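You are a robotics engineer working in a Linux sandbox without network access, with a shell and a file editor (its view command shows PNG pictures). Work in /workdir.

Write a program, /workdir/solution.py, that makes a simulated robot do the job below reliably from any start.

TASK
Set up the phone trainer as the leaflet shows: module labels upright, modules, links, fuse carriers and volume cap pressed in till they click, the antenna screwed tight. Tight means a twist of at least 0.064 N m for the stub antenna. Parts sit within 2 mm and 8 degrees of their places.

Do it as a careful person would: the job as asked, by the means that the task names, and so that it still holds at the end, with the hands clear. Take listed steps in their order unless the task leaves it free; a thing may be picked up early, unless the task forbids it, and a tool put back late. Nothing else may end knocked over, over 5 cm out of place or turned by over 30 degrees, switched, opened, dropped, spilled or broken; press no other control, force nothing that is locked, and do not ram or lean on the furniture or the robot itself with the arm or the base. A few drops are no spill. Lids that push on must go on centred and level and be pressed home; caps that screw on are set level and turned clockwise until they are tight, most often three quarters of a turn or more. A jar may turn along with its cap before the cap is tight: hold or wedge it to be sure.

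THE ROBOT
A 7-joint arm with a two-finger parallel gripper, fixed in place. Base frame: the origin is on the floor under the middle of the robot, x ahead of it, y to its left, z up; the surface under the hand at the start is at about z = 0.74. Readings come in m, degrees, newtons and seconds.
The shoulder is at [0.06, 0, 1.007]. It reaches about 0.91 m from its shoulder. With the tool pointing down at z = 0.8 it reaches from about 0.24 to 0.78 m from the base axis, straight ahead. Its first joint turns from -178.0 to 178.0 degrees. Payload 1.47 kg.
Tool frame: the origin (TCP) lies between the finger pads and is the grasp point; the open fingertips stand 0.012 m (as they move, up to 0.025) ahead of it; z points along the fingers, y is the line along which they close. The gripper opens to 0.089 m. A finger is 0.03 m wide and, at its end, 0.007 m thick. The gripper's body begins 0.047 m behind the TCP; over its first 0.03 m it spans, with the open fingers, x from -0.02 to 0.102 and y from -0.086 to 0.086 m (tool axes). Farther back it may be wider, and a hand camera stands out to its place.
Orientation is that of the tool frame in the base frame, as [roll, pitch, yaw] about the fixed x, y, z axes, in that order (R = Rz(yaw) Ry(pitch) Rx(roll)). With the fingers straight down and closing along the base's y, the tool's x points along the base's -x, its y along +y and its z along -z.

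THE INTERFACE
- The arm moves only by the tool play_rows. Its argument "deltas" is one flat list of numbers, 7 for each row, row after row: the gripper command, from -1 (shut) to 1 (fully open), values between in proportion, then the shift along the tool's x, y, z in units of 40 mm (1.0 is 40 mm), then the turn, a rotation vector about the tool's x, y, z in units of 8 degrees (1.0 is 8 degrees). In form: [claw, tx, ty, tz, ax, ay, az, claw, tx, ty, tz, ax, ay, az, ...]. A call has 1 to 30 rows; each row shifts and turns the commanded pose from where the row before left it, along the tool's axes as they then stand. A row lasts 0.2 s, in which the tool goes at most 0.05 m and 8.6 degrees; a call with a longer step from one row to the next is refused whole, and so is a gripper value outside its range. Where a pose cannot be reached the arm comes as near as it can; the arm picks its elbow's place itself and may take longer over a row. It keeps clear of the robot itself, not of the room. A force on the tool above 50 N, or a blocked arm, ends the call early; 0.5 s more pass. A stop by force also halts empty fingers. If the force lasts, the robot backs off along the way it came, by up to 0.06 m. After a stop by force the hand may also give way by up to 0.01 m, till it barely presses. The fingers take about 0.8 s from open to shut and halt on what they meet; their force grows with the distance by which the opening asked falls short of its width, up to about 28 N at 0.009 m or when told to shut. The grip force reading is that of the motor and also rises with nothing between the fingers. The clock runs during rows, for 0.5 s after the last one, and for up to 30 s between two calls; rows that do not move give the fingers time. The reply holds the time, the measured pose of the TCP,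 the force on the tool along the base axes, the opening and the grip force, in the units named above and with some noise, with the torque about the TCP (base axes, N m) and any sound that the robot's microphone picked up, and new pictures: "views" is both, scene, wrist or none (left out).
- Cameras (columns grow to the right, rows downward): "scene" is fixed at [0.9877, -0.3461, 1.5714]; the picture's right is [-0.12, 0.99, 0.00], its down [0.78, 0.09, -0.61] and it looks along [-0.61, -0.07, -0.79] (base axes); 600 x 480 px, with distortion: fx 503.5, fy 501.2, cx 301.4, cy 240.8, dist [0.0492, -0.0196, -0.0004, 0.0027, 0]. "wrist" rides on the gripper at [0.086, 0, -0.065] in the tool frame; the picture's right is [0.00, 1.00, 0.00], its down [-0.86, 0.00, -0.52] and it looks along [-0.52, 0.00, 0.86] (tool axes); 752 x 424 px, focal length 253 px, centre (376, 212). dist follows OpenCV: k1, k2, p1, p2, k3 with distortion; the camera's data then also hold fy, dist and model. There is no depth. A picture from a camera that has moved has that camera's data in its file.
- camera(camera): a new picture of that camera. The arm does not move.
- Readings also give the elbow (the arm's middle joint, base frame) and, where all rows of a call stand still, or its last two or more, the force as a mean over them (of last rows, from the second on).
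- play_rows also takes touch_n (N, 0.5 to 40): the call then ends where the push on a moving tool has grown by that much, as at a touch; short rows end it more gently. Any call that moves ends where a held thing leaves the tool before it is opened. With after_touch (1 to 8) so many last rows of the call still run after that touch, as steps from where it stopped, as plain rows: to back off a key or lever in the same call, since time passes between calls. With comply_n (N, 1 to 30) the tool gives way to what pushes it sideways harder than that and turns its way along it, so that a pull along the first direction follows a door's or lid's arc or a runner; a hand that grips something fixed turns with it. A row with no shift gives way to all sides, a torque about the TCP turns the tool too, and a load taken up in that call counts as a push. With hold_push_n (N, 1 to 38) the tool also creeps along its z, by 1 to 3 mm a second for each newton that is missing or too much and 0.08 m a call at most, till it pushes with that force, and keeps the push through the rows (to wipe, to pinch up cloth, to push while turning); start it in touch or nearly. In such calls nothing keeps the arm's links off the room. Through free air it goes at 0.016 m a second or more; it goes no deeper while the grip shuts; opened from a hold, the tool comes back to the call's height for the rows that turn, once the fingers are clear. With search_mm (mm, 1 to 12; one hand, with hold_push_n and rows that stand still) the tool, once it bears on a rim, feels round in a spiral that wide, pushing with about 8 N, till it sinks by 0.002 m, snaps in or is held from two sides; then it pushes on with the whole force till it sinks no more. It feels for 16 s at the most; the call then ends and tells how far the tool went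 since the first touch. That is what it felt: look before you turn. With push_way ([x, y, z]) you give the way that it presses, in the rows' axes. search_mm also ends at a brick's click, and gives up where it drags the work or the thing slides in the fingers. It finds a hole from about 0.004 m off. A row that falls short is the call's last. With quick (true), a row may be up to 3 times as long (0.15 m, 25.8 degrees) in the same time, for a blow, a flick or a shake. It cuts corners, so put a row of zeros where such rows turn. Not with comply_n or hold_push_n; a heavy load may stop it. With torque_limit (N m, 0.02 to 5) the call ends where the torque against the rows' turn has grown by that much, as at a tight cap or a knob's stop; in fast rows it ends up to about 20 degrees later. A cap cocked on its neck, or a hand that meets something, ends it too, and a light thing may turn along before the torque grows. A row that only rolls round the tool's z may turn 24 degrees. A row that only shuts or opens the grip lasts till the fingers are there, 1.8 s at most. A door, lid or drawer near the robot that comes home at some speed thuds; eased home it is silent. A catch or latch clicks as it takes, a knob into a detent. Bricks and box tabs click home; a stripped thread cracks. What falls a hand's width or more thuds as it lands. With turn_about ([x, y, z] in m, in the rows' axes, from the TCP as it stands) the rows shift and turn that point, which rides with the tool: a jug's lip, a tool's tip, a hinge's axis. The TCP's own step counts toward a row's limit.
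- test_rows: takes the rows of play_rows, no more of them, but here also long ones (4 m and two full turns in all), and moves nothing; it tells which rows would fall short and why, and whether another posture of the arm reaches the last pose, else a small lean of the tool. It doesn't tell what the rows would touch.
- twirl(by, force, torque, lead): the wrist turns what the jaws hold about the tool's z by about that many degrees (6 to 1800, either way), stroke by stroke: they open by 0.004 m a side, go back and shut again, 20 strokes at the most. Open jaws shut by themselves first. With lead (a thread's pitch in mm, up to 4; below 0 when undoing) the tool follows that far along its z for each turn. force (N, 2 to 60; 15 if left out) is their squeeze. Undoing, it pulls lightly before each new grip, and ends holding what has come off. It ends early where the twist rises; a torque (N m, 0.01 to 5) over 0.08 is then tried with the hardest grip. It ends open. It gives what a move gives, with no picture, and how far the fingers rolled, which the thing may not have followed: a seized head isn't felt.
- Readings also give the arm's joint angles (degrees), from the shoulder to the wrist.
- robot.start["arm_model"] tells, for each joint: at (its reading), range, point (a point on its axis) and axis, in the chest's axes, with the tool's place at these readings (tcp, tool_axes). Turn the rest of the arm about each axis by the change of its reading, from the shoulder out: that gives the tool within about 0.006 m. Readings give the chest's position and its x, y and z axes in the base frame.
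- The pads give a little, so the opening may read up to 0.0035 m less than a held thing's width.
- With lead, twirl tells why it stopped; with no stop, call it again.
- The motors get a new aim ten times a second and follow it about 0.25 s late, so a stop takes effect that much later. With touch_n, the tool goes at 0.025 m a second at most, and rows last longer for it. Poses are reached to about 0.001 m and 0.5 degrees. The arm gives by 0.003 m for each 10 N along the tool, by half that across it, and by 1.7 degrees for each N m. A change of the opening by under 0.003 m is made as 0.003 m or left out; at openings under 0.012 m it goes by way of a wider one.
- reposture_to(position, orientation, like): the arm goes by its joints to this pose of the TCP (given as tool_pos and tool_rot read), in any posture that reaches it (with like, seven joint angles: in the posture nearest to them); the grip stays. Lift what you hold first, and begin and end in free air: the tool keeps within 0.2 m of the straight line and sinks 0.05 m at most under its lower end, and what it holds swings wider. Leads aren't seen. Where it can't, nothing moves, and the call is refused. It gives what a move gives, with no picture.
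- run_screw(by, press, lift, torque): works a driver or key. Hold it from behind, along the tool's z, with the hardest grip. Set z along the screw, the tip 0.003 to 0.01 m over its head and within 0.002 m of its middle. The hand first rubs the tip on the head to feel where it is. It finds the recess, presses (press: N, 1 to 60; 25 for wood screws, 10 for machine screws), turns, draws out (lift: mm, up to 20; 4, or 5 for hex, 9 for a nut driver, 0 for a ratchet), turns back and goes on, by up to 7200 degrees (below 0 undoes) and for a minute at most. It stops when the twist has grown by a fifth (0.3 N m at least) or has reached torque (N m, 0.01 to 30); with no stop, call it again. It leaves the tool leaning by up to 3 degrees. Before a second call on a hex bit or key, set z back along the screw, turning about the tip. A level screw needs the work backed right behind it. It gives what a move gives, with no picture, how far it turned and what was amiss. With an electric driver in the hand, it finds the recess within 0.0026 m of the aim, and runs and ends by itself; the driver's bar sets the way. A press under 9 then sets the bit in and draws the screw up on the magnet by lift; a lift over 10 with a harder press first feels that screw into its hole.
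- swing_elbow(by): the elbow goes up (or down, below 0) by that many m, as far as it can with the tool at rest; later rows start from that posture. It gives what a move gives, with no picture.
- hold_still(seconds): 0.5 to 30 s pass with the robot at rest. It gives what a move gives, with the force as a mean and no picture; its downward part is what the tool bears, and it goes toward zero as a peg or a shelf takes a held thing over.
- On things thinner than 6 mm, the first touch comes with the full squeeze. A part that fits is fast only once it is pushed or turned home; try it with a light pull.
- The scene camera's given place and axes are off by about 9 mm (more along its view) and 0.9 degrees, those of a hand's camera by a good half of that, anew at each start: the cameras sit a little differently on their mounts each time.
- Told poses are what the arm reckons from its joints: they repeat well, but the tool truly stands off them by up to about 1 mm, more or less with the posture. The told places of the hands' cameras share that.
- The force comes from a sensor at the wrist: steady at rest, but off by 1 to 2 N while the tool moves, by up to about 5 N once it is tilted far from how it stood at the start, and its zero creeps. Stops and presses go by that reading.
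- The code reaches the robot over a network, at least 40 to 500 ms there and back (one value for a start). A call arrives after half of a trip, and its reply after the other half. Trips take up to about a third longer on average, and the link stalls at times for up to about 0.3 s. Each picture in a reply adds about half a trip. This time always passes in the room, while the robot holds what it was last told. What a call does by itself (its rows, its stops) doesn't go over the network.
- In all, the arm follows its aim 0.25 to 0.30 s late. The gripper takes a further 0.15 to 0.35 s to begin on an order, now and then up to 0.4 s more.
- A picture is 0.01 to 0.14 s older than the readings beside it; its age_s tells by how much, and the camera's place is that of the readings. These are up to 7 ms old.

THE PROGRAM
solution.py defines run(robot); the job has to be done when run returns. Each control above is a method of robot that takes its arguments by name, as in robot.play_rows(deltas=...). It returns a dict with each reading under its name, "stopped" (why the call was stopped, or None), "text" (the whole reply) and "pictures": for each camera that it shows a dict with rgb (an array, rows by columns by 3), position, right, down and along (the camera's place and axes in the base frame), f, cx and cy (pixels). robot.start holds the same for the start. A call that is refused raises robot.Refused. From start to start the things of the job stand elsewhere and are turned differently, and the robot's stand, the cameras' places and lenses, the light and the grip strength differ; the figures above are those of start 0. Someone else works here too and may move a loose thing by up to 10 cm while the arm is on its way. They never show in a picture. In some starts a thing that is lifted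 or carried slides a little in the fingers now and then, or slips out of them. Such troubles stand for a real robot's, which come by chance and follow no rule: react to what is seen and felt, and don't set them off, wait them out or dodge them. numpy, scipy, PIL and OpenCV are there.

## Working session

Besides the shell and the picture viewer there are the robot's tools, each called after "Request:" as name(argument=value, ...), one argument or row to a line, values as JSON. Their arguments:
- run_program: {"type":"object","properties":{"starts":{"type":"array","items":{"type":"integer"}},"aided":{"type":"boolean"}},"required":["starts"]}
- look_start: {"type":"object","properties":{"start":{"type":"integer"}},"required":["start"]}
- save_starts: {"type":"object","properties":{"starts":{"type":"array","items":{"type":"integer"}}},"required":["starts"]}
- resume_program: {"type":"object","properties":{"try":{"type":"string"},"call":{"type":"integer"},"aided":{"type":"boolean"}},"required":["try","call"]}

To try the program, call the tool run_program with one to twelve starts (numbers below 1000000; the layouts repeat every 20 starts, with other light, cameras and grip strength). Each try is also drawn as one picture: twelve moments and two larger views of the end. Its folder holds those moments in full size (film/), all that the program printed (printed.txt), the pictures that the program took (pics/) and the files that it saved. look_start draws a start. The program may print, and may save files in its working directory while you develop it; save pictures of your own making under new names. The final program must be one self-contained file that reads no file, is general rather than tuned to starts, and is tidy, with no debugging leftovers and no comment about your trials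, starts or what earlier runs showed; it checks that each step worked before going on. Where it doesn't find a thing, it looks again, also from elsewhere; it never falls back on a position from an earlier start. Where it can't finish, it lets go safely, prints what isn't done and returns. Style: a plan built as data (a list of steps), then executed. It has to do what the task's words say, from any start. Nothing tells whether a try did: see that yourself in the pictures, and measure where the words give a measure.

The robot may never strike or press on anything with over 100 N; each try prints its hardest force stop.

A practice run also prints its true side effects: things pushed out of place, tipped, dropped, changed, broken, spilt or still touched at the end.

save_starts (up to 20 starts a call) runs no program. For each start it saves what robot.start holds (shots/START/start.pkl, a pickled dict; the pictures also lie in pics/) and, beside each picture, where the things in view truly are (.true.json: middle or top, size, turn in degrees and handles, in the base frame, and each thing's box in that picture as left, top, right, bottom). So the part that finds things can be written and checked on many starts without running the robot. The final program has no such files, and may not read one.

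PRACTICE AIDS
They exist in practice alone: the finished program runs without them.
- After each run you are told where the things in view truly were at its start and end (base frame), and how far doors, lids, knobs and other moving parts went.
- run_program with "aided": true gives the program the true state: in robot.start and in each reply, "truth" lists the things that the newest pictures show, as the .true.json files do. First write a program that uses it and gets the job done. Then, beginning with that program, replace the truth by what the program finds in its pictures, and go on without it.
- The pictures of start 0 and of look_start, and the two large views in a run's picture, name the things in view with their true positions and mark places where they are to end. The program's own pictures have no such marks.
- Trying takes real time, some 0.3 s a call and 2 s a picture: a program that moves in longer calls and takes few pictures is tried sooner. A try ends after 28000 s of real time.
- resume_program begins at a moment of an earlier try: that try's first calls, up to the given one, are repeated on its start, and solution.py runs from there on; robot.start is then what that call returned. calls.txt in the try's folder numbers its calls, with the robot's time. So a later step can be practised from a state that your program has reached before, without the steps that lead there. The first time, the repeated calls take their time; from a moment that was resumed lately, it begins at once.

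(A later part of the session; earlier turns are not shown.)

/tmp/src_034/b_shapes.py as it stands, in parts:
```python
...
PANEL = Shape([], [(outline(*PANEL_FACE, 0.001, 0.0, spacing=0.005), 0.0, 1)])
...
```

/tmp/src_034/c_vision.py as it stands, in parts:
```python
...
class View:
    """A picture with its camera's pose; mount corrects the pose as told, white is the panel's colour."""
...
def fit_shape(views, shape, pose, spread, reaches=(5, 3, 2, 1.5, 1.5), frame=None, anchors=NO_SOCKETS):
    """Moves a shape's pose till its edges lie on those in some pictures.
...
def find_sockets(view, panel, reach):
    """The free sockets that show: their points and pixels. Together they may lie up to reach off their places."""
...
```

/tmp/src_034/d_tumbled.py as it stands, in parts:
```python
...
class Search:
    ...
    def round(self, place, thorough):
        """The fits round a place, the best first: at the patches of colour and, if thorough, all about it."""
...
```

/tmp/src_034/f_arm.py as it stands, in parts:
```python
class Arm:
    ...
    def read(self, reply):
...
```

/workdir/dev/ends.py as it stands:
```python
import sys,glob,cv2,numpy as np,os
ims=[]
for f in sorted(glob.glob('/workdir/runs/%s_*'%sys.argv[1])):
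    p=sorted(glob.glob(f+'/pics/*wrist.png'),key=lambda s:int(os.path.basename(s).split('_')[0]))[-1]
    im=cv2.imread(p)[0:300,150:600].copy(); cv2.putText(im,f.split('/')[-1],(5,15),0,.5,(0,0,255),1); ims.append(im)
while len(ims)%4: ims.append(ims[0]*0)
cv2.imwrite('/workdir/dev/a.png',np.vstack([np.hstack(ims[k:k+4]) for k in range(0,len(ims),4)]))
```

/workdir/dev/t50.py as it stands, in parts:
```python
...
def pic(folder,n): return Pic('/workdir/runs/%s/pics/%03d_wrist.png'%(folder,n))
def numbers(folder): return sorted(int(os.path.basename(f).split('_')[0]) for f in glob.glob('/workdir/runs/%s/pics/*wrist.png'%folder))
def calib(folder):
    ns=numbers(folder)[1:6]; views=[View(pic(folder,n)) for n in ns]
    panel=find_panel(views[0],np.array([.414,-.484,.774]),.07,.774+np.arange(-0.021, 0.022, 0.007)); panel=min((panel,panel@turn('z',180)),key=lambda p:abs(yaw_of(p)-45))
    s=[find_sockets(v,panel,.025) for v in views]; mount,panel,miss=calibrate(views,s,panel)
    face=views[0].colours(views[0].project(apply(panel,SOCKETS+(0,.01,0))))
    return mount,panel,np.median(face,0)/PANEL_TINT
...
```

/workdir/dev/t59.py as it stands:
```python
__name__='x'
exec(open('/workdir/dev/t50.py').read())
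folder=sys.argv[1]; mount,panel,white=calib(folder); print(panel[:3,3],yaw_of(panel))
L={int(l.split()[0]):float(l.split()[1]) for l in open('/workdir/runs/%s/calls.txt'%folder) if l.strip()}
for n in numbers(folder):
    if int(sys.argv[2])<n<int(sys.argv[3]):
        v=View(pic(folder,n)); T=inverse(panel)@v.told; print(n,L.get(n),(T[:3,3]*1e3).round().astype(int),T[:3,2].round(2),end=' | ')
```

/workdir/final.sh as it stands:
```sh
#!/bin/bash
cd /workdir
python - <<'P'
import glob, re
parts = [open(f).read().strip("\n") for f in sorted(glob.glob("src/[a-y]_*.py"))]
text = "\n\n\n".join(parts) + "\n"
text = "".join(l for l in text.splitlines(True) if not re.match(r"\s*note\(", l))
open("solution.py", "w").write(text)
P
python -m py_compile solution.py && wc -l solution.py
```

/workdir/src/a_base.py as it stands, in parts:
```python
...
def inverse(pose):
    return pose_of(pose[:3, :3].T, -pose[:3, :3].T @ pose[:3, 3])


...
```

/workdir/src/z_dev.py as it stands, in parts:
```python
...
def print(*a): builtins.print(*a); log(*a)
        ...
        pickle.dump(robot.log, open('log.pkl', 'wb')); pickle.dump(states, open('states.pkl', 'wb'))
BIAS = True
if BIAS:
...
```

```bash
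cd /workdir && sed -i 's/^BIAS = True/BIAS = False/' src/z_dev.py && ./final.sh && cp solution.py /tmp/solution_037.py && diff /tmp/solution_034.py solution.py | head -150; python -m pyflakes solution.py 2>&1 | head; grep -n "note(\|open(\|pickle" solution.py
```

```text
1903 solution.py
67c67,68
< ATTEMPTS, MOVES = 8, 14
---
> ATTEMPTS, MOVES = 8, 16
> NUDGES = [(0.0, 0.0), (-0.0007, 0.0), (0.0003, 0.0006), (0.0003, -0.0006)]
1349a1351,1354
>     def holds_on_axis(self):
>         """Whether the held part stands along the tool's axis, so that the wrist can spin it."""
>         return np.hypot(*self.held[:2, 3]) < 0.003 and tilt_of(self.held) > 175
> 
1415c1420
<         """Lowers the held part's foot into its hole, feeling round for it if need be. True at a click."""
---
>         """Lowers the held part's foot into its hole, feeling round for it if need be. True if it goes in."""
1420c1425
<             return arm.clicks > clicks
---
>             return True
1422,1427c1427,1442
<         if not arm.push(force, home[2, 3] - 0.002, rim) and arm.pose[2, 3] > rim:
<             arm.move(still=5, hold_push_n=LIGHT_PUSH, search_mm=4, push_way=(-arm.pose[2, :3]).tolist())
<             strayed = np.hypot(*(arm.pose - home)[:2, 3]) > 0.005
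<             if arm.clicks == clicks and (arm.pose[2, 3] > rim or strayed):
<                 raise Trouble("it does not go in")
<         return arm.clicks > clicks
---
>         if arm.push(force, home[2, 3] - 0.002, rim) or arm.pose[2, 3] <= rim:
>             return True
>         arm.move(still=5, hold_push_n=LIGHT_PUSH, search_mm=4, push_way=(-arm.pose[2, :3]).tolist())
>         strayed = np.hypot(*(arm.pose - home)[:2, 3]) > 0.005
>         return arm.clicks > clicks or arm.pose[2, 3] <= rim and not strayed
> 
>     def set_on_thread(self, seat):
>         """Lowers the held part over its stud, feeling round for it if need be. True if it gets down to the thread."""
>         arm, home, lead = self.arm, self.tool_for(seat), self.part.model.lead
>         if not self.holds_on_axis():
>             raise Trouble("it has slid off the tool's axis")
>         start = home[2, 3] + lead + 0.0015
>         arm.move(raised(home, lead + 0.003), home, touch_n=4)
>         if arm.pose[2, 3] > start:
>             arm.move(still=5, hold_push_n=4, search_mm=4)
>         return arm.pose[2, 3] <= start
1436c1451,1452
<         self.set_in(stand, LIGHT_PUSH)
---
>         if not self.set_in(stand, LIGHT_PUSH):
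>             raise Trouble("it does not go into the nest")
1630c1646,1647
<         self.bench, self.arm, self.hand, self.righter = bench, bench.arm, Hand(bench), None
---
>         self.bench, self.arm, self.hand = bench, bench.arm, Hand(bench)
>         self.righter, self.misses = None, 0
1634c1651
<         self.righter, failed_with = Righter(self.hand), None
---
>         self.righter, self.misses, failed_with = Righter(self.hand), 0, None
1658c1675
<             elif hand.suits(bench.seat(step)) and (step.finish != "screw" or self.held_on_axis()):
---
>             elif hand.suits(bench.seat(step)) and (step.finish != "screw" or hand.holds_on_axis()):
1698,1702d1714
<     def held_on_axis(self):
<         """Whether the held part stands along the tool's axis, so that the wrist can spin it."""
<         held = self.hand.held
<         return np.hypot(*held[:2, 3]) < 0.003 and tilt_of(held) > 175
< 
1791,1792c1803,1804
<         """Sets the held part onto its place and pushes it as far as the grip allows."""
<         bench, hand = self.bench, self.hand
---
>         """Sets the held part onto its place; one that is to be pressed in goes as far as the grip can push it."""
>         bench, hand, clicks = self.bench, self.hand, self.arm.clicks
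1795,1813c1807,1821
<         seat = self.aim_at(step)
<         if step.finish == "screw":
<             return self.set_on_thread(step, seat)
<         bench.mounted[step] = hand.set_in(seat, GRIP_PUSH)
<         hand.release()
<         hand.rise()
< 
<     def set_on_thread(self, step, seat):
<         """Lowers the held part over its stud, till it meets the thread."""
<         arm, home, lead = self.arm, self.hand.tool_for(seat), KINDS[step.kind].lead
<         if not self.held_on_axis():
<             raise Trouble("it has slid off the tool's axis")
<         start = home[2, 3] + lead + 0.0015
<         arm.move(raised(home, lead + 0.003), home, touch_n=4)
<         if arm.pose[2, 3] > start:
<             arm.move(still=5, hold_push_n=4, search_mm=4)
<         if arm.pose[2, 3] > start:
<             raise Trouble("it does not go over its stud")
<         self.bench.mounted[step] = False
---
>         seat = self.aim_at(step) @ shift(*NUDGES[self.misses], 0)
>         if not (hand.set_on_thread(seat) if step.finish == "screw" else hand.set_in(seat, GRIP_PUSH)):
>             return self.back_off(step)
>         bench.mounted[step] = step.finish == "press" and self.arm.clicks > clicks
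>         if step.finish == "press":
>             hand.release()
>             hand.rise()
> 
>     def back_off(self, step):
>         """Lifts a part that has missed its place; the next try aims a little to another side."""
>         self.misses = (self.misses + 1) % len(NUDGES)
>         if not self.misses:
>             raise Trouble("it keeps missing its place")
>         print(f"The {step.colour} {step.kind}: it has missed its place.")
>         self.hand.rise()
python3.13: No module named pyflakes
```

Request:
run_program(
  starts=[70,71,72,73,74,75,76,77,78,79,80,81],
)

```text
start 70: the program ran to its end; ended at 1244 s after 578 calls; force stops 1, the hardest at 50 N; side effects: none; picture: runs/037_start70/film.png
truly, at the start (base frame, m): phone trainer panel middle [0.414, -0.484, 0.764], turned 45.0 degrees; orange charger module middle [0.214, -0.67, 0.762], turned 45.0 degrees; green battery module middle [0.067, -0.704, 0.762], turned 45.0 degrees; red power module middle [0.226, -0.771, 0.762], turned 45.0 degrees; blue processor module middle [0.158, -0.613, 0.762], turned 45.0 degrees; teal display module middle [0.169, -0.715, 0.762], turned 45.0 degrees; yellow audio module middle [0.271, -0.726, 0.762], turned 45.0 degrees; purple memory module middle [0.112, -0.658, 0.762], turned 45.0 degrees; white radio module middle [0.124, -0.76, 0.762], turned 45.0 degrees; black bridging link middle [0.486, -0.25, 0.761], turned 45.0 degrees; black bridging link middle [0.571, -0.165, 0.761], turned 45.0 degrees; black bridging link middle [0.572, -0.251, 0.761], turned 45.0 degrees; black bridging link middle [0.614, -0.209, 0.761], turned 45.0 degrees; black bridging link middle [0.573, -0.337, 0.761], turned 45.0 degrees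; black bridging link middle [0.66, -0.339, 0.761], turned 45.0 degrees; red bridging link middle [0.528, -0.207, 0.761], turned 45.0 degrees
truly, at the end (base frame, m): phone trainer panel middle [0.414, -0.484, 0.764], turned 45.0 degrees; orange charger module middle [0.281, -0.529, 0.78], turned 45.0 degrees; green battery module middle [0.34, -0.47, 0.78], turned 45.0 degrees; red power module middle [0.4, -0.41, 0.781], turned 45.0 degrees; blue processor module middle [0.459, -0.351, 0.781], turned 45.0 degrees; teal display module middle [0.325, -0.573, 0.781], turned 45.0 degrees; yellow audio module middle [0.384, -0.514, 0.781], turned 45.0 degrees; purple memory module middle [0.443, -0.455, 0.78], turned 45.0 degrees; white radio module middle [0.503, -0.395, 0.781], turned 45.0 degrees; black bridging link middle [0.37, -0.44, 0.78], turned 44.0 degrees; black bridging link middle [0.473, -0.425, 0.78], turned 45.0 degrees; black bridging link middle [0.429, -0.381, 0.78], turned 44.0 degrees; black bridging link middle [0.414, -0.484, 0.78], turned 45.0 degrees; black bridging link middle [0.311, -0.5, 0.78], turned 46.0 degrees; black bridging link middle [0.354, -0.543, 0.78], turned 45.0 degrees; red bridging link middle [0.511, -0.477, 0.78], turned 45.0 degrees

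start 71: the program ran to its end; ended at 1270 s after 603 calls; force stops 1, the hardest at 50 N; side effects: none; picture: runs/037_start71/film.png
truly, at the start (base frame, m): phone trainer panel middle [0.414, -0.484, 0.764], turned 45.0 degrees; orange charger module middle [0.214, -0.67, 0.762], turned 45.0 degrees; green battery module middle [0.067, -0.704, 0.762], turned 45.0 degrees; red power module middle [0.226, -0.771, 0.762], turned 45.0 degrees; blue processor module middle [0.158, -0.613, 0.762], turned 45.0 degrees; teal display module middle [0.169, -0.715, 0.762], turned 45.0 degrees; yellow audio module middle [0.271, -0.726, 0.762], turned 45.0 degrees; purple memory module middle [0.112, -0.658, 0.762], turned 45.0 degrees; white radio module middle [0.124, -0.76, 0.762], turned 45.0 degrees; black bridging link middle [0.486, -0.25, 0.761], turned 45.0 degrees; black bridging link middle [0.571, -0.165, 0.761], turned 45.0 degrees; black bridging link middle [0.572, -0.251, 0.761], turned 45.0 degrees; black bridging link middle [0.614, -0.209, 0.761], turned 45.0 degrees; black bridging link middle [0.573, -0.337, 0.761], turned 45.0 degrees; black bridging link middle [0.66, -0.339, 0.761], turned 45.0 degrees; red bridging link middle [0.528, -0.207, 0.761], turned 45.0 degrees
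truly, at the end (base frame, m): phone trainer panel middle [0.411, -0.481, 0.764], turned 46.0 degrees; orange charger module middle [0.279, -0.529, 0.78], turned 46.0 degrees; green battery module middle [0.337, -0.468, 0.78], turned 46.0 degrees; red power module middle [0.395, -0.408, 0.78], turned 46.0 degrees; blue processor module middle [0.453, -0.347, 0.78], turned 46.0 degrees; teal display module middle [0.324, -0.572, 0.781], turned 46.0 degrees; yellow audio module middle [0.382, -0.511, 0.781], turned 46.0 degrees; purple memory module middle [0.44, -0.451, 0.781], turned 46.0 degrees; white radio module middle [0.498, -0.39, 0.781], turned 46.0 degrees; black bridging link middle [0.366, -0.438, 0.78], turned 46.0 degrees; black bridging link middle [0.469, -0.42, 0.78], turned 46.0 degrees; black bridging link middle [0.424, -0.377, 0.78], turned 46.0 degrees; black bridging link middle [0.411, -0.481, 0.78], turned 46.0 degrees; black bridging link middle [0.308, -0.499, 0.78], turned 46.0 degrees; black bridging link middle [0.353, -0.542, 0.78], turned 46.0 degrees; red bridging link middle [0.508, -0.472, 0.78], turned 47.0 degrees
The black link: it has slipped out of the fingers.

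start 72: the program ran to its end; ended at 1554 s after 713 calls; force stops 1, the hardest at 50 N; side effects: none; picture: runs/037_start72/film.png
truly, at the start (base frame, m): phone trainer panel middle [0.414, -0.484, 0.764], turned 45.0 degrees; orange charger module middle [0.214, -0.67, 0.762], turned 45.0 degrees; green battery module middle [0.067, -0.704, 0.762], turned 45.0 degrees; red power module middle [0.226, -0.771, 0.762], turned 45.0 degrees; blue processor module middle [0.158, -0.613, 0.762], turned 45.0 degrees; teal display module middle [0.169, -0.715, 0.762], turned 45.0 degrees; yellow audio module middle [0.271, -0.726, 0.762], turned 45.0 degrees; purple memory module middle [0.112, -0.658, 0.762], turned 45.0 degrees; white radio module middle [0.124, -0.76, 0.762], turned 45.0 degrees; black bridging link middle [0.486, -0.25, 0.761], turned 45.0 degrees; black bridging link middle [0.571, -0.165, 0.761], turned 45.0 degrees; black bridging link middle [0.572, -0.251, 0.761], turned 45.0 degrees; black bridging link middle [0.614, -0.209, 0.761], turned 45.0 degrees; black bridging link middle [0.573, -0.337, 0.761], turned 45.0 degrees; black bridging link middle [0.66, -0.339, 0.761], turned 45.0 degrees; red bridging link middle [0.528, -0.207, 0.761], turned 45.0 degrees
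truly, at the end (base frame, m): phone trainer panel middle [0.414, -0.484, 0.764], turned 45.0 degrees; orange charger module middle [0.281, -0.529, 0.781], turned 45.0 degrees; green battery module middle [0.34, -0.47, 0.781], turned 45.0 degrees; red power module middle [0.399, -0.411, 0.781], turned 45.0 degrees; blue processor module middle [0.459, -0.351, 0.781], turned 45.0 degrees; teal display module middle [0.325, -0.573, 0.781], turned 45.0 degrees; yellow audio module middle [0.384, -0.514, 0.78], turned 45.0 degrees; purple memory module middle [0.443, -0.454, 0.78], turned 45.0 degrees; white radio module middle [0.503, -0.395, 0.781], turned 45.0 degrees; black bridging link middle [0.37, -0.44, 0.78], turned 44.0 degrees; black bridging link middle [0.473, -0.425, 0.78], turned 46.0 degrees; black bridging link middle [0.429, -0.381, 0.78], turned 45.0 degrees; black bridging link middle [0.414, -0.484, 0.78], turned 45.0 degrees; black bridging link middle [0.31, -0.5, 0.78], turned 46.0 degrees; black bridging link middle [0.354, -0.544, 0.78], turned -135.0 degrees; red bridging link middle [0.511, -0.477, 0.78], turned 45.0 degrees
The black link: it has slipped out of the fingers.
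The black link: it does not go into the nest.
The black link: it has slipped out of the fingers.

start 73: the program ran to its end; ended at 982 s after 560 calls; force stops 1, the hardest at 50 N; side effects: none; picture: runs/037_start73/film.png
truly, at the start (base frame, m): phone trainer panel middle [0.414, -0.484, 0.764], turned 45.0 degrees; orange charger module middle [0.214, -0.67, 0.762], turned 45.0 degrees; green battery module middle [0.067, -0.704, 0.762], turned 45.0 degrees; red power module middle [0.226, -0.771, 0.762], turned 45.0 degrees; blue processor module middle [0.158, -0.613, 0.762], turned 45.0 degrees; teal display module middle [0.169, -0.715, 0.762], turned 45.0 degrees; yellow audio module middle [0.271, -0.726, 0.762], turned 45.0 degrees; purple memory module middle [0.112, -0.658, 0.762], turned 45.0 degrees; white radio module middle [0.124, -0.76, 0.762], turned 45.0 degrees; black bridging link middle [0.486, -0.25, 0.761], turned 45.0 degrees; black bridging link middle [0.571, -0.165, 0.761], turned 45.0 degrees; black bridging link middle [0.572, -0.251, 0.761], turned 45.0 degrees; black bridging link middle [0.614, -0.209, 0.761], turned 45.0 degrees; black bridging link middle [0.573, -0.337, 0.761], turned 45.0 degrees; black bridging link middle [0.66, -0.339, 0.761], turned 45.0 degrees; red bridging link middle [0.528, -0.207, 0.761], turned 45.0 degrees
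truly, at the end (base frame, m): phone trainer panel middle [0.414, -0.484, 0.764], turned 45.0 degrees; orange charger module middle [0.281, -0.53, 0.78], turned 45.0 degrees; green battery module middle [0.34, -0.47, 0.781], turned 45.0 degrees; red power module middle [0.4, -0.411, 0.781], turned 45.0 degrees; blue processor module middle [0.459, -0.351, 0.78], turned 45.0 degrees; teal display module middle [0.325, -0.573, 0.781], turned 45.0 degrees; yellow audio module middle [0.384, -0.514, 0.781], turned 45.0 degrees; purple memory module middle [0.444, -0.454, 0.78], turned 45.0 degrees; white radio module middle [0.503, -0.395, 0.781], turned 45.0 degrees; black bridging link middle [0.37, -0.44, 0.78], turned 45.0 degrees; black bridging link middle [0.473, -0.425, 0.78], turned 45.0 degrees; black bridging link middle [0.429, -0.381, 0.78], turned 44.0 degrees; black bridging link middle [0.414, -0.484, 0.78], turned 45.0 degrees; black bridging link middle [0.311, -0.5, 0.78], turned 45.0 degrees; black bridging link middle [0.354, -0.544, 0.78], turned 45.0 degrees; red bridging link middle [0.511, -0.477, 0.78], turned 45.0 degrees

start 74: the program ran to its end; ended at 1152 s after 589 calls; force stops 1, the hardest at 50 N; side effects: none; picture: runs/037_start74/film.png
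truly, at the start (base frame, m): phone trainer panel middle [0.414, -0.484, 0.764], turned 45.0 degrees; orange charger module middle [0.214, -0.67, 0.762], turned 45.0 degrees; green battery module middle [0.067, -0.704, 0.762], turned 45.0 degrees; red power module middle [0.226, -0.771, 0.762], turned 45.0 degrees; blue processor module middle [0.158, -0.613, 0.762], turned 45.0 degrees; teal display module middle [0.169, -0.715, 0.762], turned 45.0 degrees; yellow audio module middle [0.271, -0.726, 0.762], turned 45.0 degrees; purple memory module middle [0.112, -0.658, 0.762], turned 45.0 degrees; white radio module middle [0.124, -0.76, 0.762], turned 45.0 degrees; black bridging link middle [0.486, -0.25, 0.761], turned 45.0 degrees; black bridging link middle [0.571, -0.165, 0.761], turned 45.0 degrees; black bridging link middle [0.572, -0.251, 0.761], turned 45.0 degrees; black bridging link middle [0.614, -0.209, 0.761], turned 45.0 degrees; black bridging link middle [0.573, -0.337, 0.761], turned 45.0 degrees; black bridging link middle [0.66, -0.339, 0.761], turned 45.0 degrees; red bridging link middle [0.528, -0.207, 0.761], turned 45.0 degrees
truly, at the end (base frame, m): phone trainer panel middle [0.414, -0.484, 0.764], turned 45.0 degrees; orange charger module middle [0.281, -0.53, 0.78], turned 45.0 degrees; green battery module middle [0.34, -0.47, 0.781], turned 45.0 degrees; red power module middle [0.4, -0.411, 0.781], turned 45.0 degrees; blue processor module middle [0.459, -0.351, 0.781], turned 45.0 degrees; teal display module middle [0.325, -0.573, 0.781], turned 45.0 degrees; yellow audio module middle [0.384, -0.514, 0.781], turned 45.0 degrees; purple memory module middle [0.443, -0.455, 0.781], turned 45.0 degrees; white radio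 module middle [0.503, -0.395, 0.781], turned 45.0 degrees; black bridging link middle [0.37, -0.44, 0.78], turned 45.0 degrees; black bridging link middle [0.473, -0.425, 0.78], turned 45.0 degrees; black bridging link middle [0.429, -0.381, 0.78], turned 44.0 degrees; black bridging link middle [0.414, -0.484, 0.78], turned 45.0 degrees; black bridging link middle [0.31, -0.5, 0.78], turned 45.0 degrees; black bridging link middle [0.354, -0.544, 0.78], turned 46.0 degrees; red bridging link middle [0.511, -0.477, 0.78], turned 45.0 degrees

start 75: the program ran to its end; ended at 1001 s after 597 calls; force stops 0; side effects: none; picture: runs/037_start75/film.png
truly, at the start (base frame, m): phone trainer panel middle [0.414, -0.484, 0.764], turned 45.0 degrees; orange charger module middle [0.214, -0.67, 0.762], turned 45.0 degrees; green battery module middle [0.067, -0.704, 0.762], turned 45.0 degrees; red power module middle [0.226, -0.771, 0.762], turned 45.0 degrees; blue processor module middle [0.158, -0.613, 0.762], turned 45.0 degrees; teal display module middle [0.169, -0.715, 0.762], turned 45.0 degrees; yellow audio module middle [0.271, -0.726, 0.762], turned 45.0 degrees; purple memory module middle [0.112, -0.658, 0.762], turned 45.0 degrees; white radio module middle [0.124, -0.76, 0.762], turned 45.0 degrees; black bridging link middle [0.486, -0.25, 0.761], turned 45.0 degrees; black bridging link middle [0.571, -0.165, 0.761], turned 45.0 degrees; black bridging link middle [0.572, -0.251, 0.761], turned 45.0 degrees; black bridging link middle [0.614, -0.209, 0.761], turned 45.0 degrees; black bridging link middle [0.573, -0.337, 0.761], turned 45.0 degrees; black bridging link middle [0.66, -0.339, 0.761], turned 45.0 degrees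; red bridging link middle [0.528, -0.207, 0.761], turned 45.0 degrees
truly, at the end (base frame, m): phone trainer panel middle [0.413, -0.484, 0.764], turned 45.0 degrees; orange charger module middle [0.281, -0.53, 0.78], turned 45.0 degrees; green battery module middle [0.34, -0.47, 0.781], turned 45.0 degrees; red power module middle [0.399, -0.411, 0.781], turned 45.0 degrees; blue processor module middle [0.459, -0.351, 0.78], turned 45.0 degrees; teal display module middle [0.325, -0.573, 0.78], turned 45.0 degrees; yellow audio module middle [0.384, -0.514, 0.78], turned 45.0 degrees; purple memory module middle [0.443, -0.455, 0.781], turned 45.0 degrees; white radio module middle [0.502, -0.395, 0.78], turned 45.0 degrees; black bridging link middle [0.37, -0.441, 0.78], turned 45.0 degrees; black bridging link middle [0.473, -0.425, 0.78], turned 46.0 degrees; black bridging link middle [0.429, -0.381, 0.78], turned 45.0 degrees; black bridging link middle [0.413, -0.484, 0.78], turned 45.0 degrees; black bridging link middle [0.31, -0.5, 0.78], turned 45.0 degrees; black bridging link middle [0.354, -0.544, 0.78], turned 44.0 degrees; red bridging link middle [0.511, -0.477, 0.78], turned 45.0 degrees

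start 76: the program ran to its end; ended at 1031 s after 560 calls; force stops 3, the hardest at 50 N; side effects: none; picture: runs/037_start76/film.png
truly, at the start (base frame, m): phone trainer panel middle [0.414, -0.484, 0.764], turned 45.0 degrees; orange charger module middle [0.214, -0.67, 0.762], turned 45.0 degrees; green battery module middle [0.067, -0.704, 0.762], turned 45.0 degrees; red power module middle [0.226, -0.771, 0.762], turned 45.0 degrees; blue processor module middle [0.158, -0.613, 0.762], turned 45.0 degrees; teal display module middle [0.169, -0.715, 0.762], turned 45.0 degrees; yellow audio module middle [0.271, -0.726, 0.762], turned 45.0 degrees; purple memory module middle [0.112, -0.658, 0.762], turned 45.0 degrees; white radio module middle [0.124, -0.76, 0.762], turned 45.0 degrees; black bridging link middle [0.486, -0.25, 0.761], turned 45.0 degrees; black bridging link middle [0.571, -0.165, 0.761], turned 45.0 degrees; black bridging link middle [0.572, -0.251, 0.761], turned 45.0 degrees; black bridging link middle [0.614, -0.209, 0.761], turned 45.0 degrees; black bridging link middle [0.573, -0.337, 0.761], turned 45.0 degrees; black bridging link middle [0.66, -0.339, 0.761], turned 45.0 degrees; red bridging link middle [0.528, -0.207, 0.761], turned 45.0 degrees
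truly, at the end (base frame, m): phone trainer panel middle [0.413, -0.484, 0.764], turned 45.0 degrees; orange charger module middle [0.281, -0.529, 0.781], turned 45.0 degrees; green battery module middle [0.34, -0.47, 0.781], turned 45.0 degrees; red power module middle [0.399, -0.41, 0.781], turned 45.0 degrees; blue processor module middle [0.459, -0.35, 0.781], turned 45.0 degrees; teal display module middle [0.325, -0.573, 0.781], turned 45.0 degrees; yellow audio module middle [0.384, -0.513, 0.781], turned 45.0 degrees; purple memory module middle [0.443, -0.454, 0.781], turned 45.0 degrees; white radio module middle [0.502, -0.394, 0.781], turned 45.0 degrees; black bridging link middle [0.369, -0.44, 0.78], turned 45.0 degrees; black bridging link middle [0.473, -0.424, 0.78], turned 45.0 degrees; black bridging link middle [0.429, -0.38, 0.78], turned 45.0 degrees; black bridging link middle [0.413, -0.484, 0.78], turned 45.0 degrees; black bridging link middle [0.31, -0.499, 0.78], turned 45.0 degrees; black bridging link middle [0.354, -0.543, 0.78], turned 46.0 degrees; red bridging link middle [0.511, -0.476, 0.78], turned 45.0 degrees

start 77: the program ran to its end; ended at 1148 s after 565 calls; force stops 3, the hardest at 50 N; side effects: none; picture: runs/037_start77/film.png
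truly, at the start (base frame, m): phone trainer panel middle [0.414, -0.484, 0.764], turned 45.0 degrees; orange charger module middle [0.214, -0.67, 0.762], turned 45.0 degrees; green battery module middle [0.067, -0.704, 0.762], turned 45.0 degrees; red power module middle [0.226, -0.771, 0.762], turned 45.0 degrees; blue processor module middle [0.158, -0.613, 0.762], turned 45.0 degrees; teal display module middle [0.169, -0.715, 0.762], turned 45.0 degrees; yellow audio module middle [0.271, -0.726, 0.762], turned 45.0 degrees; purple memory module middle [0.112, -0.658, 0.762], turned 45.0 degrees; white radio module middle [0.124, -0.76, 0.762], turned 45.0 degrees; black bridging link middle [0.486, -0.25, 0.761], turned 45.0 degrees; black bridging link middle [0.571, -0.165, 0.761], turned 45.0 degrees; black bridging link middle [0.572, -0.251, 0.761], turned 45.0 degrees; black bridging link middle [0.614, -0.209, 0.761], turned 45.0 degrees; black bridging link middle [0.573, -0.337, 0.761], turned 45.0 degrees; black bridging link middle [0.66, -0.339, 0.761], turned 45.0 degrees; red bridging link middle [0.528, -0.207, 0.761], turned 45.0 degrees
truly, at the end (base frame, m): phone trainer panel middle [0.414, -0.484, 0.764], turned 45.0 degrees; orange charger module middle [0.281, -0.529, 0.781], turned 45.0 degrees; green battery module middle [0.34, -0.47, 0.781], turned 45.0 degrees; red power module middle [0.4, -0.411, 0.781], turned 45.0 degrees; blue processor module middle [0.459, -0.351, 0.781], turned 45.0 degrees; teal display module middle [0.325, -0.574, 0.781], turned 45.0 degrees; yellow audio module middle [0.384, -0.514, 0.78], turned 45.0 degrees; purple memory module middle [0.444, -0.454, 0.781], turned 45.0 degrees; white radio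 module middle [0.503, -0.395, 0.781], turned 45.0 degrees; black bridging link middle [0.37, -0.44, 0.78], turned 45.0 degrees; black bridging link middle [0.473, -0.425, 0.78], turned 44.0 degrees; black bridging link middle [0.429, -0.381, 0.78], turned 46.0 degrees; black bridging link middle [0.414, -0.484, 0.78], turned 45.0 degrees; black bridging link middle [0.311, -0.5, 0.78], turned 45.0 degrees; black bridging link middle [0.354, -0.544, 0.78], turned 45.0 degrees; red bridging link middle [0.511, -0.477, 0.78], turned 44.0 degrees

start 78: the program ran to its end; ended at 1189 s after 657 calls; force stops 2, the hardest at 50 N; side effects: none; picture: runs/037_start78/film.png
truly, at the start (base frame, m): phone trainer panel middle [0.414, -0.484, 0.764], turned 45.0 degrees; orange charger module middle [0.214, -0.67, 0.762], turned 45.0 degrees; green battery module middle [0.067, -0.704, 0.762], turned 45.0 degrees; red power module middle [0.226, -0.771, 0.762], turned 45.0 degrees; blue processor module middle [0.158, -0.613, 0.762], turned 45.0 degrees; teal display module middle [0.169, -0.715, 0.762], turned 45.0 degrees; yellow audio module middle [0.271, -0.726, 0.762], turned 45.0 degrees; purple memory module middle [0.112, -0.658, 0.762], turned 45.0 degrees; white radio module middle [0.124, -0.76, 0.762], turned 45.0 degrees; black bridging link middle [0.486, -0.25, 0.761], turned 45.0 degrees; black bridging link middle [0.571, -0.165, 0.761], turned 45.0 degrees; black bridging link middle [0.572, -0.251, 0.761], turned 45.0 degrees; black bridging link middle [0.614, -0.209, 0.761], turned 45.0 degrees; black bridging link middle [0.573, -0.337, 0.761], turned 45.0 degrees; black bridging link middle [0.66, -0.339, 0.761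], turned 45.0 degrees; red bridging link middle [0.528, -0.207, 0.761], turned 45.0 degrees
truly, at the end (base frame, m): phone trainer panel middle [0.414, -0.484, 0.764], turned 45.0 degrees; orange charger module middle [0.281, -0.53, 0.78], turned 45.0 degrees; green battery module middle [0.34, -0.47, 0.78], turned 45.0 degrees; red power module middle [0.4, -0.411, 0.78], turned 45.0 degrees; blue processor module middle [0.459, -0.351, 0.781], turned 45.0 degrees; teal display module middle [0.325, -0.573, 0.78], turned 45.0 degrees; yellow audio module middle [0.384, -0.514, 0.781], turned 45.0 degrees; purple memory module middle [0.444, -0.455, 0.78], turned 45.0 degrees; white radio module middle [0.503, -0.395, 0.781], turned 45.0 degrees; black bridging link middle [0.37, -0.441, 0.78], turned 44.0 degrees; black bridging link middle [0.473, -0.425, 0.78], turned 45.0 degrees; black bridging link middle [0.429, -0.381, 0.78], turned 44.0 degrees; black bridging link middle [0.414, -0.484, 0.78], turned 45.0 degrees; black bridging link middle [0.311, -0.5, 0.78], turned 45.0 degrees; black bridging link middle [0.354, -0.544, 0.78], turned 45.0 degrees; red bridging link middle [0.511, -0.477, 0.78], turned 45.0 degrees
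The teal module: it has slipped out of the fingers.

start 79: the program ran to its end; ended at 1153 s after 610 calls; force stops 0; side effects: none; picture: runs/037_start79/film.png
truly, at the start (base frame, m): phone trainer panel middle [0.414, -0.484, 0.764], turned 45.0 degrees; orange charger module middle [0.214, -0.67, 0.762], turned 45.0 degrees; green battery module middle [0.067, -0.704, 0.762], turned 45.0 degrees; red power module middle [0.226, -0.771, 0.762], turned 45.0 degrees; blue processor module middle [0.158, -0.613, 0.762], turned 45.0 degrees; teal display module middle [0.169, -0.715, 0.762], turned 45.0 degrees; yellow audio module middle [0.271, -0.726, 0.762], turned 45.0 degrees; purple memory module middle [0.112, -0.658, 0.762], turned 45.0 degrees; white radio module middle [0.124, -0.76, 0.762], turned 45.0 degrees; black bridging link middle [0.486, -0.25, 0.761], turned 45.0 degrees; black bridging link middle [0.571, -0.165, 0.761], turned 45.0 degrees; black bridging link middle [0.572, -0.251, 0.761], turned 45.0 degrees; black bridging link middle [0.614, -0.209, 0.761], turned 45.0 degrees; black bridging link middle [0.573, -0.337, 0.761], turned 45.0 degrees; black bridging link middle [0.66, -0.339, 0.761], turned 45.0 degrees; red bridging link middle [0.528, -0.207, 0.761], turned 45.0 degrees
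truly, at the end (base frame, m): phone trainer panel middle [0.414, -0.484, 0.764], turned 45.0 degrees; orange charger module middle [0.281, -0.529, 0.78], turned 45.0 degrees; green battery module middle [0.34, -0.47, 0.78], turned 45.0 degrees; red power module middle [0.4, -0.411, 0.781], turned 45.0 degrees; blue processor module middle [0.459, -0.351, 0.781], turned 45.0 degrees; teal display module middle [0.325, -0.573, 0.781], turned 45.0 degrees; yellow audio module middle [0.384, -0.514, 0.781], turned 45.0 degrees; purple memory module middle [0.443, -0.454, 0.781], turned 45.0 degrees; white radio module middle [0.503, -0.395, 0.78], turned 45.0 degrees; black bridging link middle [0.37, -0.44, 0.78], turned 45.0 degrees; black bridging link middle [0.473, -0.425, 0.78], turned 45.0 degrees; black bridging link middle [0.429, -0.381, 0.78], turned 45.0 degrees; black bridging link middle [0.414, -0.484, 0.78], turned 45.0 degrees; black bridging link middle [0.31, -0.5, 0.78], turned 45.0 degrees; black bridging link middle [0.354, -0.544, 0.78], turned 46.0 degrees; red bridging link middle [0.511, -0.477, 0.78], turned 45.0 degrees
The black volume cap: it is not between the fingers.
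The black volume cap: it does not stand as it was seen.

start 80: the program ran to its end; ended at 1014 s after 585 calls; force stops 2, the hardest at 50 N; side effects: none; picture: runs/037_start80/film.png
truly, at the start (base frame, m): phone trainer panel middle [0.423, -0.492, 0.764], turned 46.0 degrees; orange charger module middle [0.226, -0.68, 0.762], turned 46.0 degrees; green battery module middle [0.079, -0.716, 0.762], turned 46.0 degrees; red power module middle [0.239, -0.781, 0.762], turned 46.0 degrees; blue processor module middle [0.168, -0.624, 0.762], turned 46.0 degrees; teal display module middle [0.181, -0.726, 0.762], turned 46.0 degrees; yellow audio module middle [0.283, -0.736, 0.762], turned 46.0 degrees; purple memory module middle [0.124, -0.67, 0.762], turned 46.0 degrees; white radio module middle [0.137, -0.772, 0.762], turned 46.0 degrees; black bridging link middle [0.491, -0.256, 0.761], turned 46.0 degrees; black bridging link middle [0.575, -0.17, 0.761], turned 46.0 degrees; black bridging link middle [0.578, -0.256, 0.761], turned 46.0 degrees; black bridging link middle [0.619, -0.213, 0.761], turned 46.0 degrees; black bridging link middle [0.58, -0.342, 0.761], turned 46.0 degrees; black bridging link middle [0.667, -0.343, 0.761], turned 46.0 degrees; red bridging link middle [0.533, -0.213, 0.761], turned 46.0 degrees
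truly, at the end (base frame, m): phone trainer panel middle [0.423, -0.492, 0.764], turned 46.0 degrees; orange charger module middle [0.291, -0.539, 0.781], turned 46.0 degrees; green battery module middle [0.349, -0.479, 0.781], turned 46.0 degrees; red power module middle [0.407, -0.418, 0.781], turned 46.0 degrees; blue processor module middle [0.466, -0.358, 0.781], turned 46.0 degrees; teal display module middle [0.335, -0.582, 0.781], turned 46.0 degrees; yellow audio module middle [0.394, -0.522, 0.781], turned 46.0 degrees; purple memory module middle [0.452, -0.462, 0.781], turned 46.0 degrees; white radio module middle [0.51, -0.401, 0.781], turned 46.0 degrees; black bridging link middle [0.378, -0.449, 0.78], turned 47.0 degrees; black bridging link middle [0.481, -0.431, 0.78], turned 46.0 degrees; black bridging link middle [0.437, -0.388, 0.78], turned 46.0 degrees; black bridging link middle [0.423, -0.492, 0.78], turned 46.0 degrees; black bridging link middle [0.32, -0.509, 0.78], turned 46.0 degrees; black bridging link middle [0.364, -0.552, 0.78], turned 46.0 degrees; red bridging link middle [0.52, -0.483, 0.78], turned 45.0 degrees

start 81: the program ran to its end; ended at 1094 s after 540 calls; force stops 1, the hardest at 50 N; side effects: none; picture: runs/037_start81/film.png
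truly, at the start (base frame, m): phone trainer panel middle [0.414, -0.484, 0.764], turned 45.0 degrees; orange charger module middle [0.214, -0.67, 0.762], turned 45.0 degrees; green battery module middle [0.067, -0.704, 0.762], turned 45.0 degrees; red power module middle [0.226, -0.771, 0.762], turned 45.0 degrees; blue processor module middle [0.158, -0.613, 0.762], turned 45.0 degrees; teal display module middle [0.169, -0.715, 0.762], turned 45.0 degrees; yellow audio module middle [0.271, -0.726, 0.762], turned 45.0 degrees; purple memory module middle [0.112, -0.658, 0.762], turned 45.0 degrees; white radio module middle [0.124, -0.76, 0.762], turned 45.0 degrees; black bridging link middle [0.486, -0.25, 0.761], turned 45.0 degrees; black bridging link middle [0.571, -0.165, 0.761], turned 45.0 degrees; black bridging link middle [0.572, -0.251, 0.761], turned 45.0 degrees; black bridging link middle [0.614, -0.209, 0.761], turned 45.0 degrees; black bridging link middle [0.573, -0.337, 0.761], turned 45.0 degrees; black bridging link middle [0.66, -0.339, 0.761], turned 45.0 degrees; red bridging link middle [0.528, -0.207, 0.761], turned 45.0 degrees
truly, at the end (base frame, m): phone trainer panel middle [0.413, -0.484, 0.764], turned 45.0 degrees; orange charger module middle [0.281, -0.529, 0.781], turned 45.0 degrees; green battery module middle [0.34, -0.47, 0.781], turned 45.0 degrees; red power module middle [0.399, -0.411, 0.78], turned 45.0 degrees; blue processor module middle [0.458, -0.351, 0.781], turned 45.0 degrees; teal display module middle [0.325, -0.573, 0.78], turned 45.0 degrees; yellow audio module middle [0.384, -0.514, 0.781], turned 45.0 degrees; purple memory module middle [0.443, -0.454, 0.781], turned 45.0 degrees; white radio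 module middle [0.502, -0.395, 0.781], turned 45.0 degrees; black bridging link middle [0.369, -0.44, 0.78], turned 45.0 degrees; black bridging link middle [0.473, -0.425, 0.78], turned 46.0 degrees; black bridging link middle [0.429, -0.381, 0.78], turned 45.0 degrees; black bridging link middle [0.413, -0.484, 0.78], turned 45.0 degrees; black bridging link middle [0.31, -0.5, 0.78], turned 45.0 degrees; black bridging link middle [0.354, -0.544, 0.78], turned 45.0 degrees; red bridging link middle [0.511, -0.477, 0.78], turned 45.0 degrees
```

```bash
cd /workdir && python dev/ends.py 037; cmp solution.py /tmp/solution_037.py && echo same; cat runs/037_*/printed.txt | grep -c "Not done\|Stopped"
```

```text
same
0
```

View /workdir/dev/a.png

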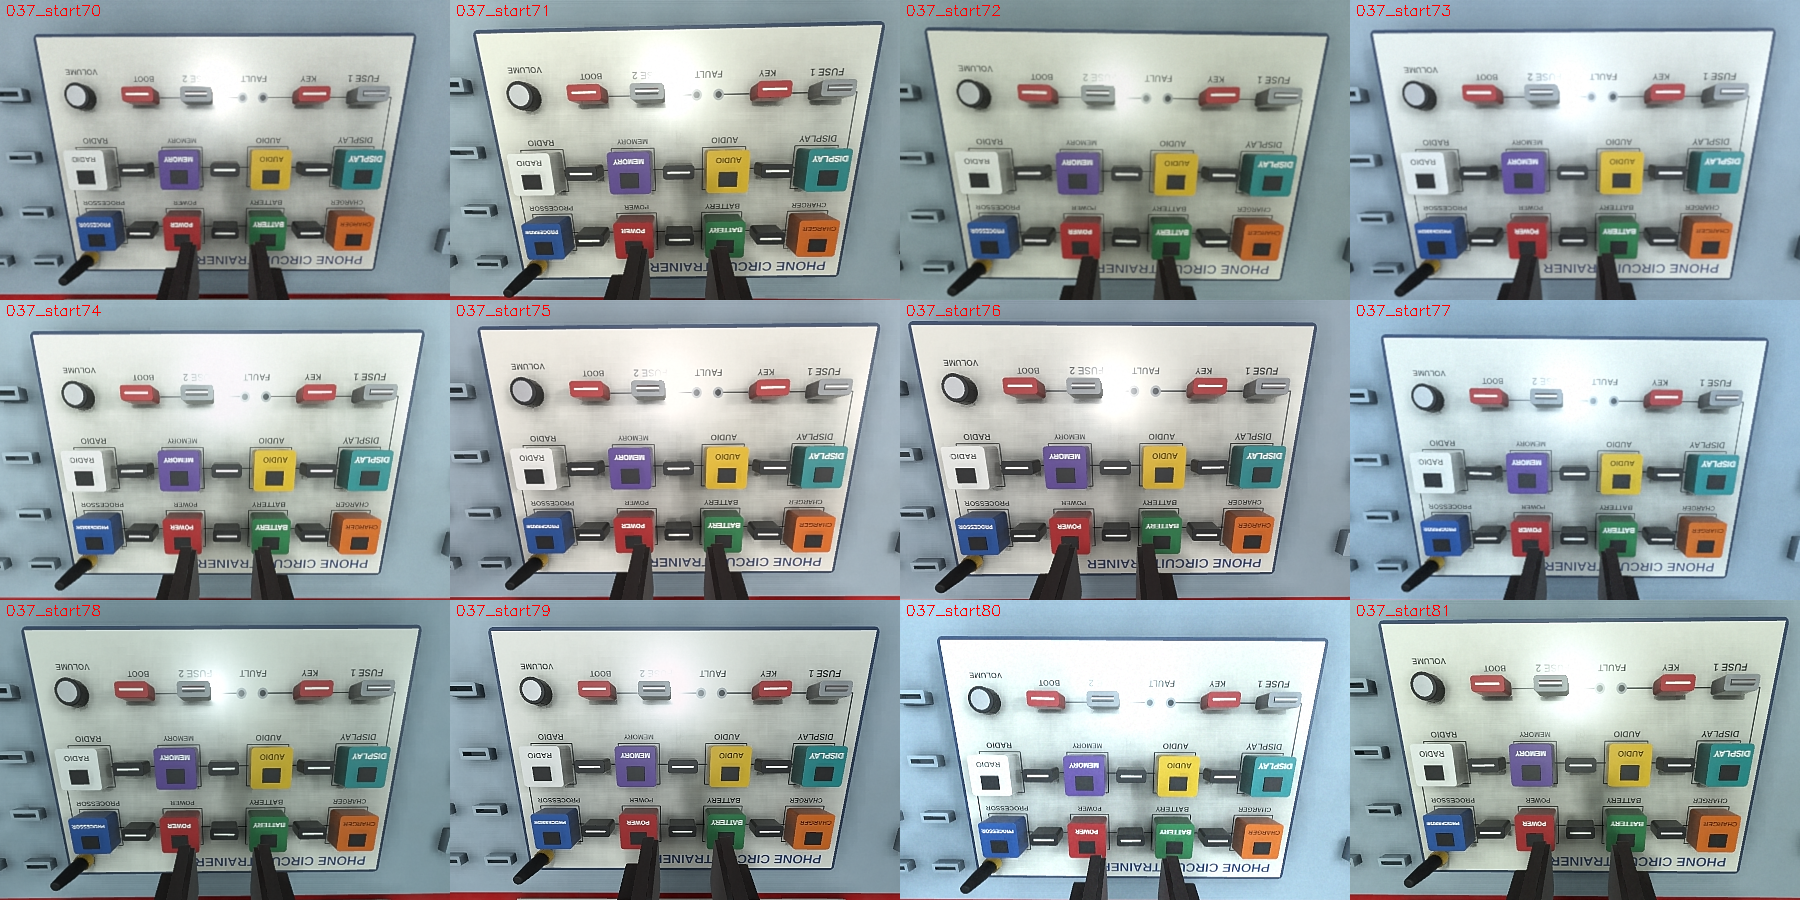

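```bash
cd /workdir && cat > dev/t63.py <<'E'
__name__='x'
exec(open('/workdir/dev/t50.py').read())
folder='037_start71'; mount,panel,white=calib(folder); last=None
for n in numbers(folder):
    if n<280: continue
    v=View(pic(folder,n),mount,white); T=inverse(panel)@v.told
    a=find_sockets(v,panel,.008)
    s=''
    if len(a[0])>=5:
        p,sup=fit_shape([v],PANEL,panel,(0.005,0.005,0.0007,0.15,0.15,2),(8,4,2,1.5),anchors=a); s='panel %s'%((inverse(panel)@p)[:2,3]*1e3).round(1)
    if n<470: print(n,(T[:3,3]*1e3).round().astype(int),s,end=' | ')
E
python dev/t63.py; echo; python dev/t59.py 037_start79 530 620 | sed 's/\[[ -]*[0-9]*\.[^]]*\] |/|/g'
```

```text
300 [302 -10 129]  | 301 [303  -9  77]  | 302 [303  -9  77]  | 305 [  2  62 145] panel [-0.5  0.2] | 306 [  2  62 113] panel [-0.3  0.4] | 332 [320 114 107] panel [ 0.1 -0.1] | 333 [321 113  55]  | 334 [321 113  56]  | 337 [105  63 124] panel [-0.4  0.1] | 338 [105  63  92] panel [-0.3  0.1] | 349 [363  51 129]  | 350 [363  52  77]  | 351 [363  52  77]  | 354 [171  62 145] panel [-0.2  0.1] | 355 [171  63 113] panel [-0.2  0.1] | 376 [362 -71 129]  | 377 [363 -72  77]  | 378 [363 -72  77]  | 382 [  3   1 144] panel [-0.5  0.5] | 383 [  2   0 113] panel [-0.5  0.6] | 408 [423  52 129]  | 409 [423  51  76]  | 410 [422  52  77]  | 416 [ -1 -26 245] panel [0.3 0.4] | 419 [336 -19 168]  | 422 [407  51 167]  | 424 [265  51 168]  | 426 [424  51 116]  | 427 [422  53  77]  | 428 [423  53  77]  | 431 [ 86   2 146] panel [-0.3  0.3] | 432 [ 86   0 112] panel [-0.4  0.2] | 457 [423 113 129]  | 458 [423 114  77]  | 460 [423 114  77]  | 463 [170   0 146] panel [-0.4  0.1] | 464 [170   1 114]  | 
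[ 0.41 -0.48  0.77] 45.00768299601617
531 933.0 [-39 -65 114] | 558 981.2 [422  -9 129] | 559 983.5 [423 -10  77] | 561 989.0 [423 -10  78] | 564 996.4 [111 -64 145] | 565 998.1 [111 -63 114] | 589 1034.0 [408 -71 145] | 590 1035.7 [408 -71  80] | 596 1047.6 [  1 -26 245] | 599 1053.8 [408 -71 144] | 604 1143.8 [  0 -27 245] | 607 1148.5 [ 336 -143  168] | 609 1151.5 [408 -71 168] | 611 None [ 387 -122  168] | 613 None [ 261 -177  168] | 615 None [ 331 -106  168] | 617 None [ 310 -157  167] | 619 None [ 261 -178  132] | 
```

```bash
cd /workdir && sed -i 's/if n<280/if n<464/; s/if n<470: //' dev/t63.py && python dev/t63.py; echo; python dev/t59.py 037_start79 619 700 | sed 's/\[[ -]*[0-9]*\.[^]]*\] |/|/g'; python - <<'E'
import cv2,numpy as np
ims=[]
for n in (589,590,599,611,613,619):
    im=cv2.imread('/workdir/runs/037_start79/pics/%03d_wrist.png'%n)[:,76:676].copy(); cv2.putText(im,str(n),(5,15),0,.6,(0,0,255),1); ims.append(cv2.resize(im,None,fx=.8,fy=.8))
cv2.imwrite('/workdir/dev/a.png',np.vstack([np.hstack(ims[:3]),np.hstack(ims[3:])]))
E
```

```text
464 [170   1 114]  | 492 [303 -72 129] panel [ 0.4 -0.3] | 493 [303 -71  77]  | 494 [303 -70  78]  | 497 [  9 -64 146] panel [-0.4  0.4] | 498 [ 11 -63 114]  | 527 [363 113 129]  | 528 [363 115  77]  | 529 [363 115  77]  | 532 [160 -62 145]  | 533 [160 -63 113]  | 559 [302  53 129]  | 560 [303  52  78]  | 561 [303  52  78]  | 564 [-39 -65 145]  | 566 [-39 -64 114]  | 592 [423 -10 130]  | 593 [423 -10  77]  | 594 [423 -10  77]  | 598 [110 -63 144]  | 599 [110 -65 112]  | 625 [408 -72 146]  | 626 [407 -71  81]  | 627 [408 -72  81]  | 631 [201 -65 149]  | 632 [201 -65 127]  | 644 [363 -11 128]  | 645 [363  -9  91]  | 646 [363  -9  91]  | 649 [231  95 160]  | 650 [230  96 135]  | 664 [  0 -27 245]  | 
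[ 0.41 -0.48  0.77] 45.00768299601617
621 None [ 260 -178   82] | 622 None [ 260 -178   82] | 625 None [ 129 -135  150] | 626 None [ 130 -136  128] | 651 None [363  -9 129] | 652 None [363  -9  92] | 654 None [363  -9  91] | 657 None [232  95 159] | 658 None [233  94 135] | 670 None [  1 -27 246] | 
```

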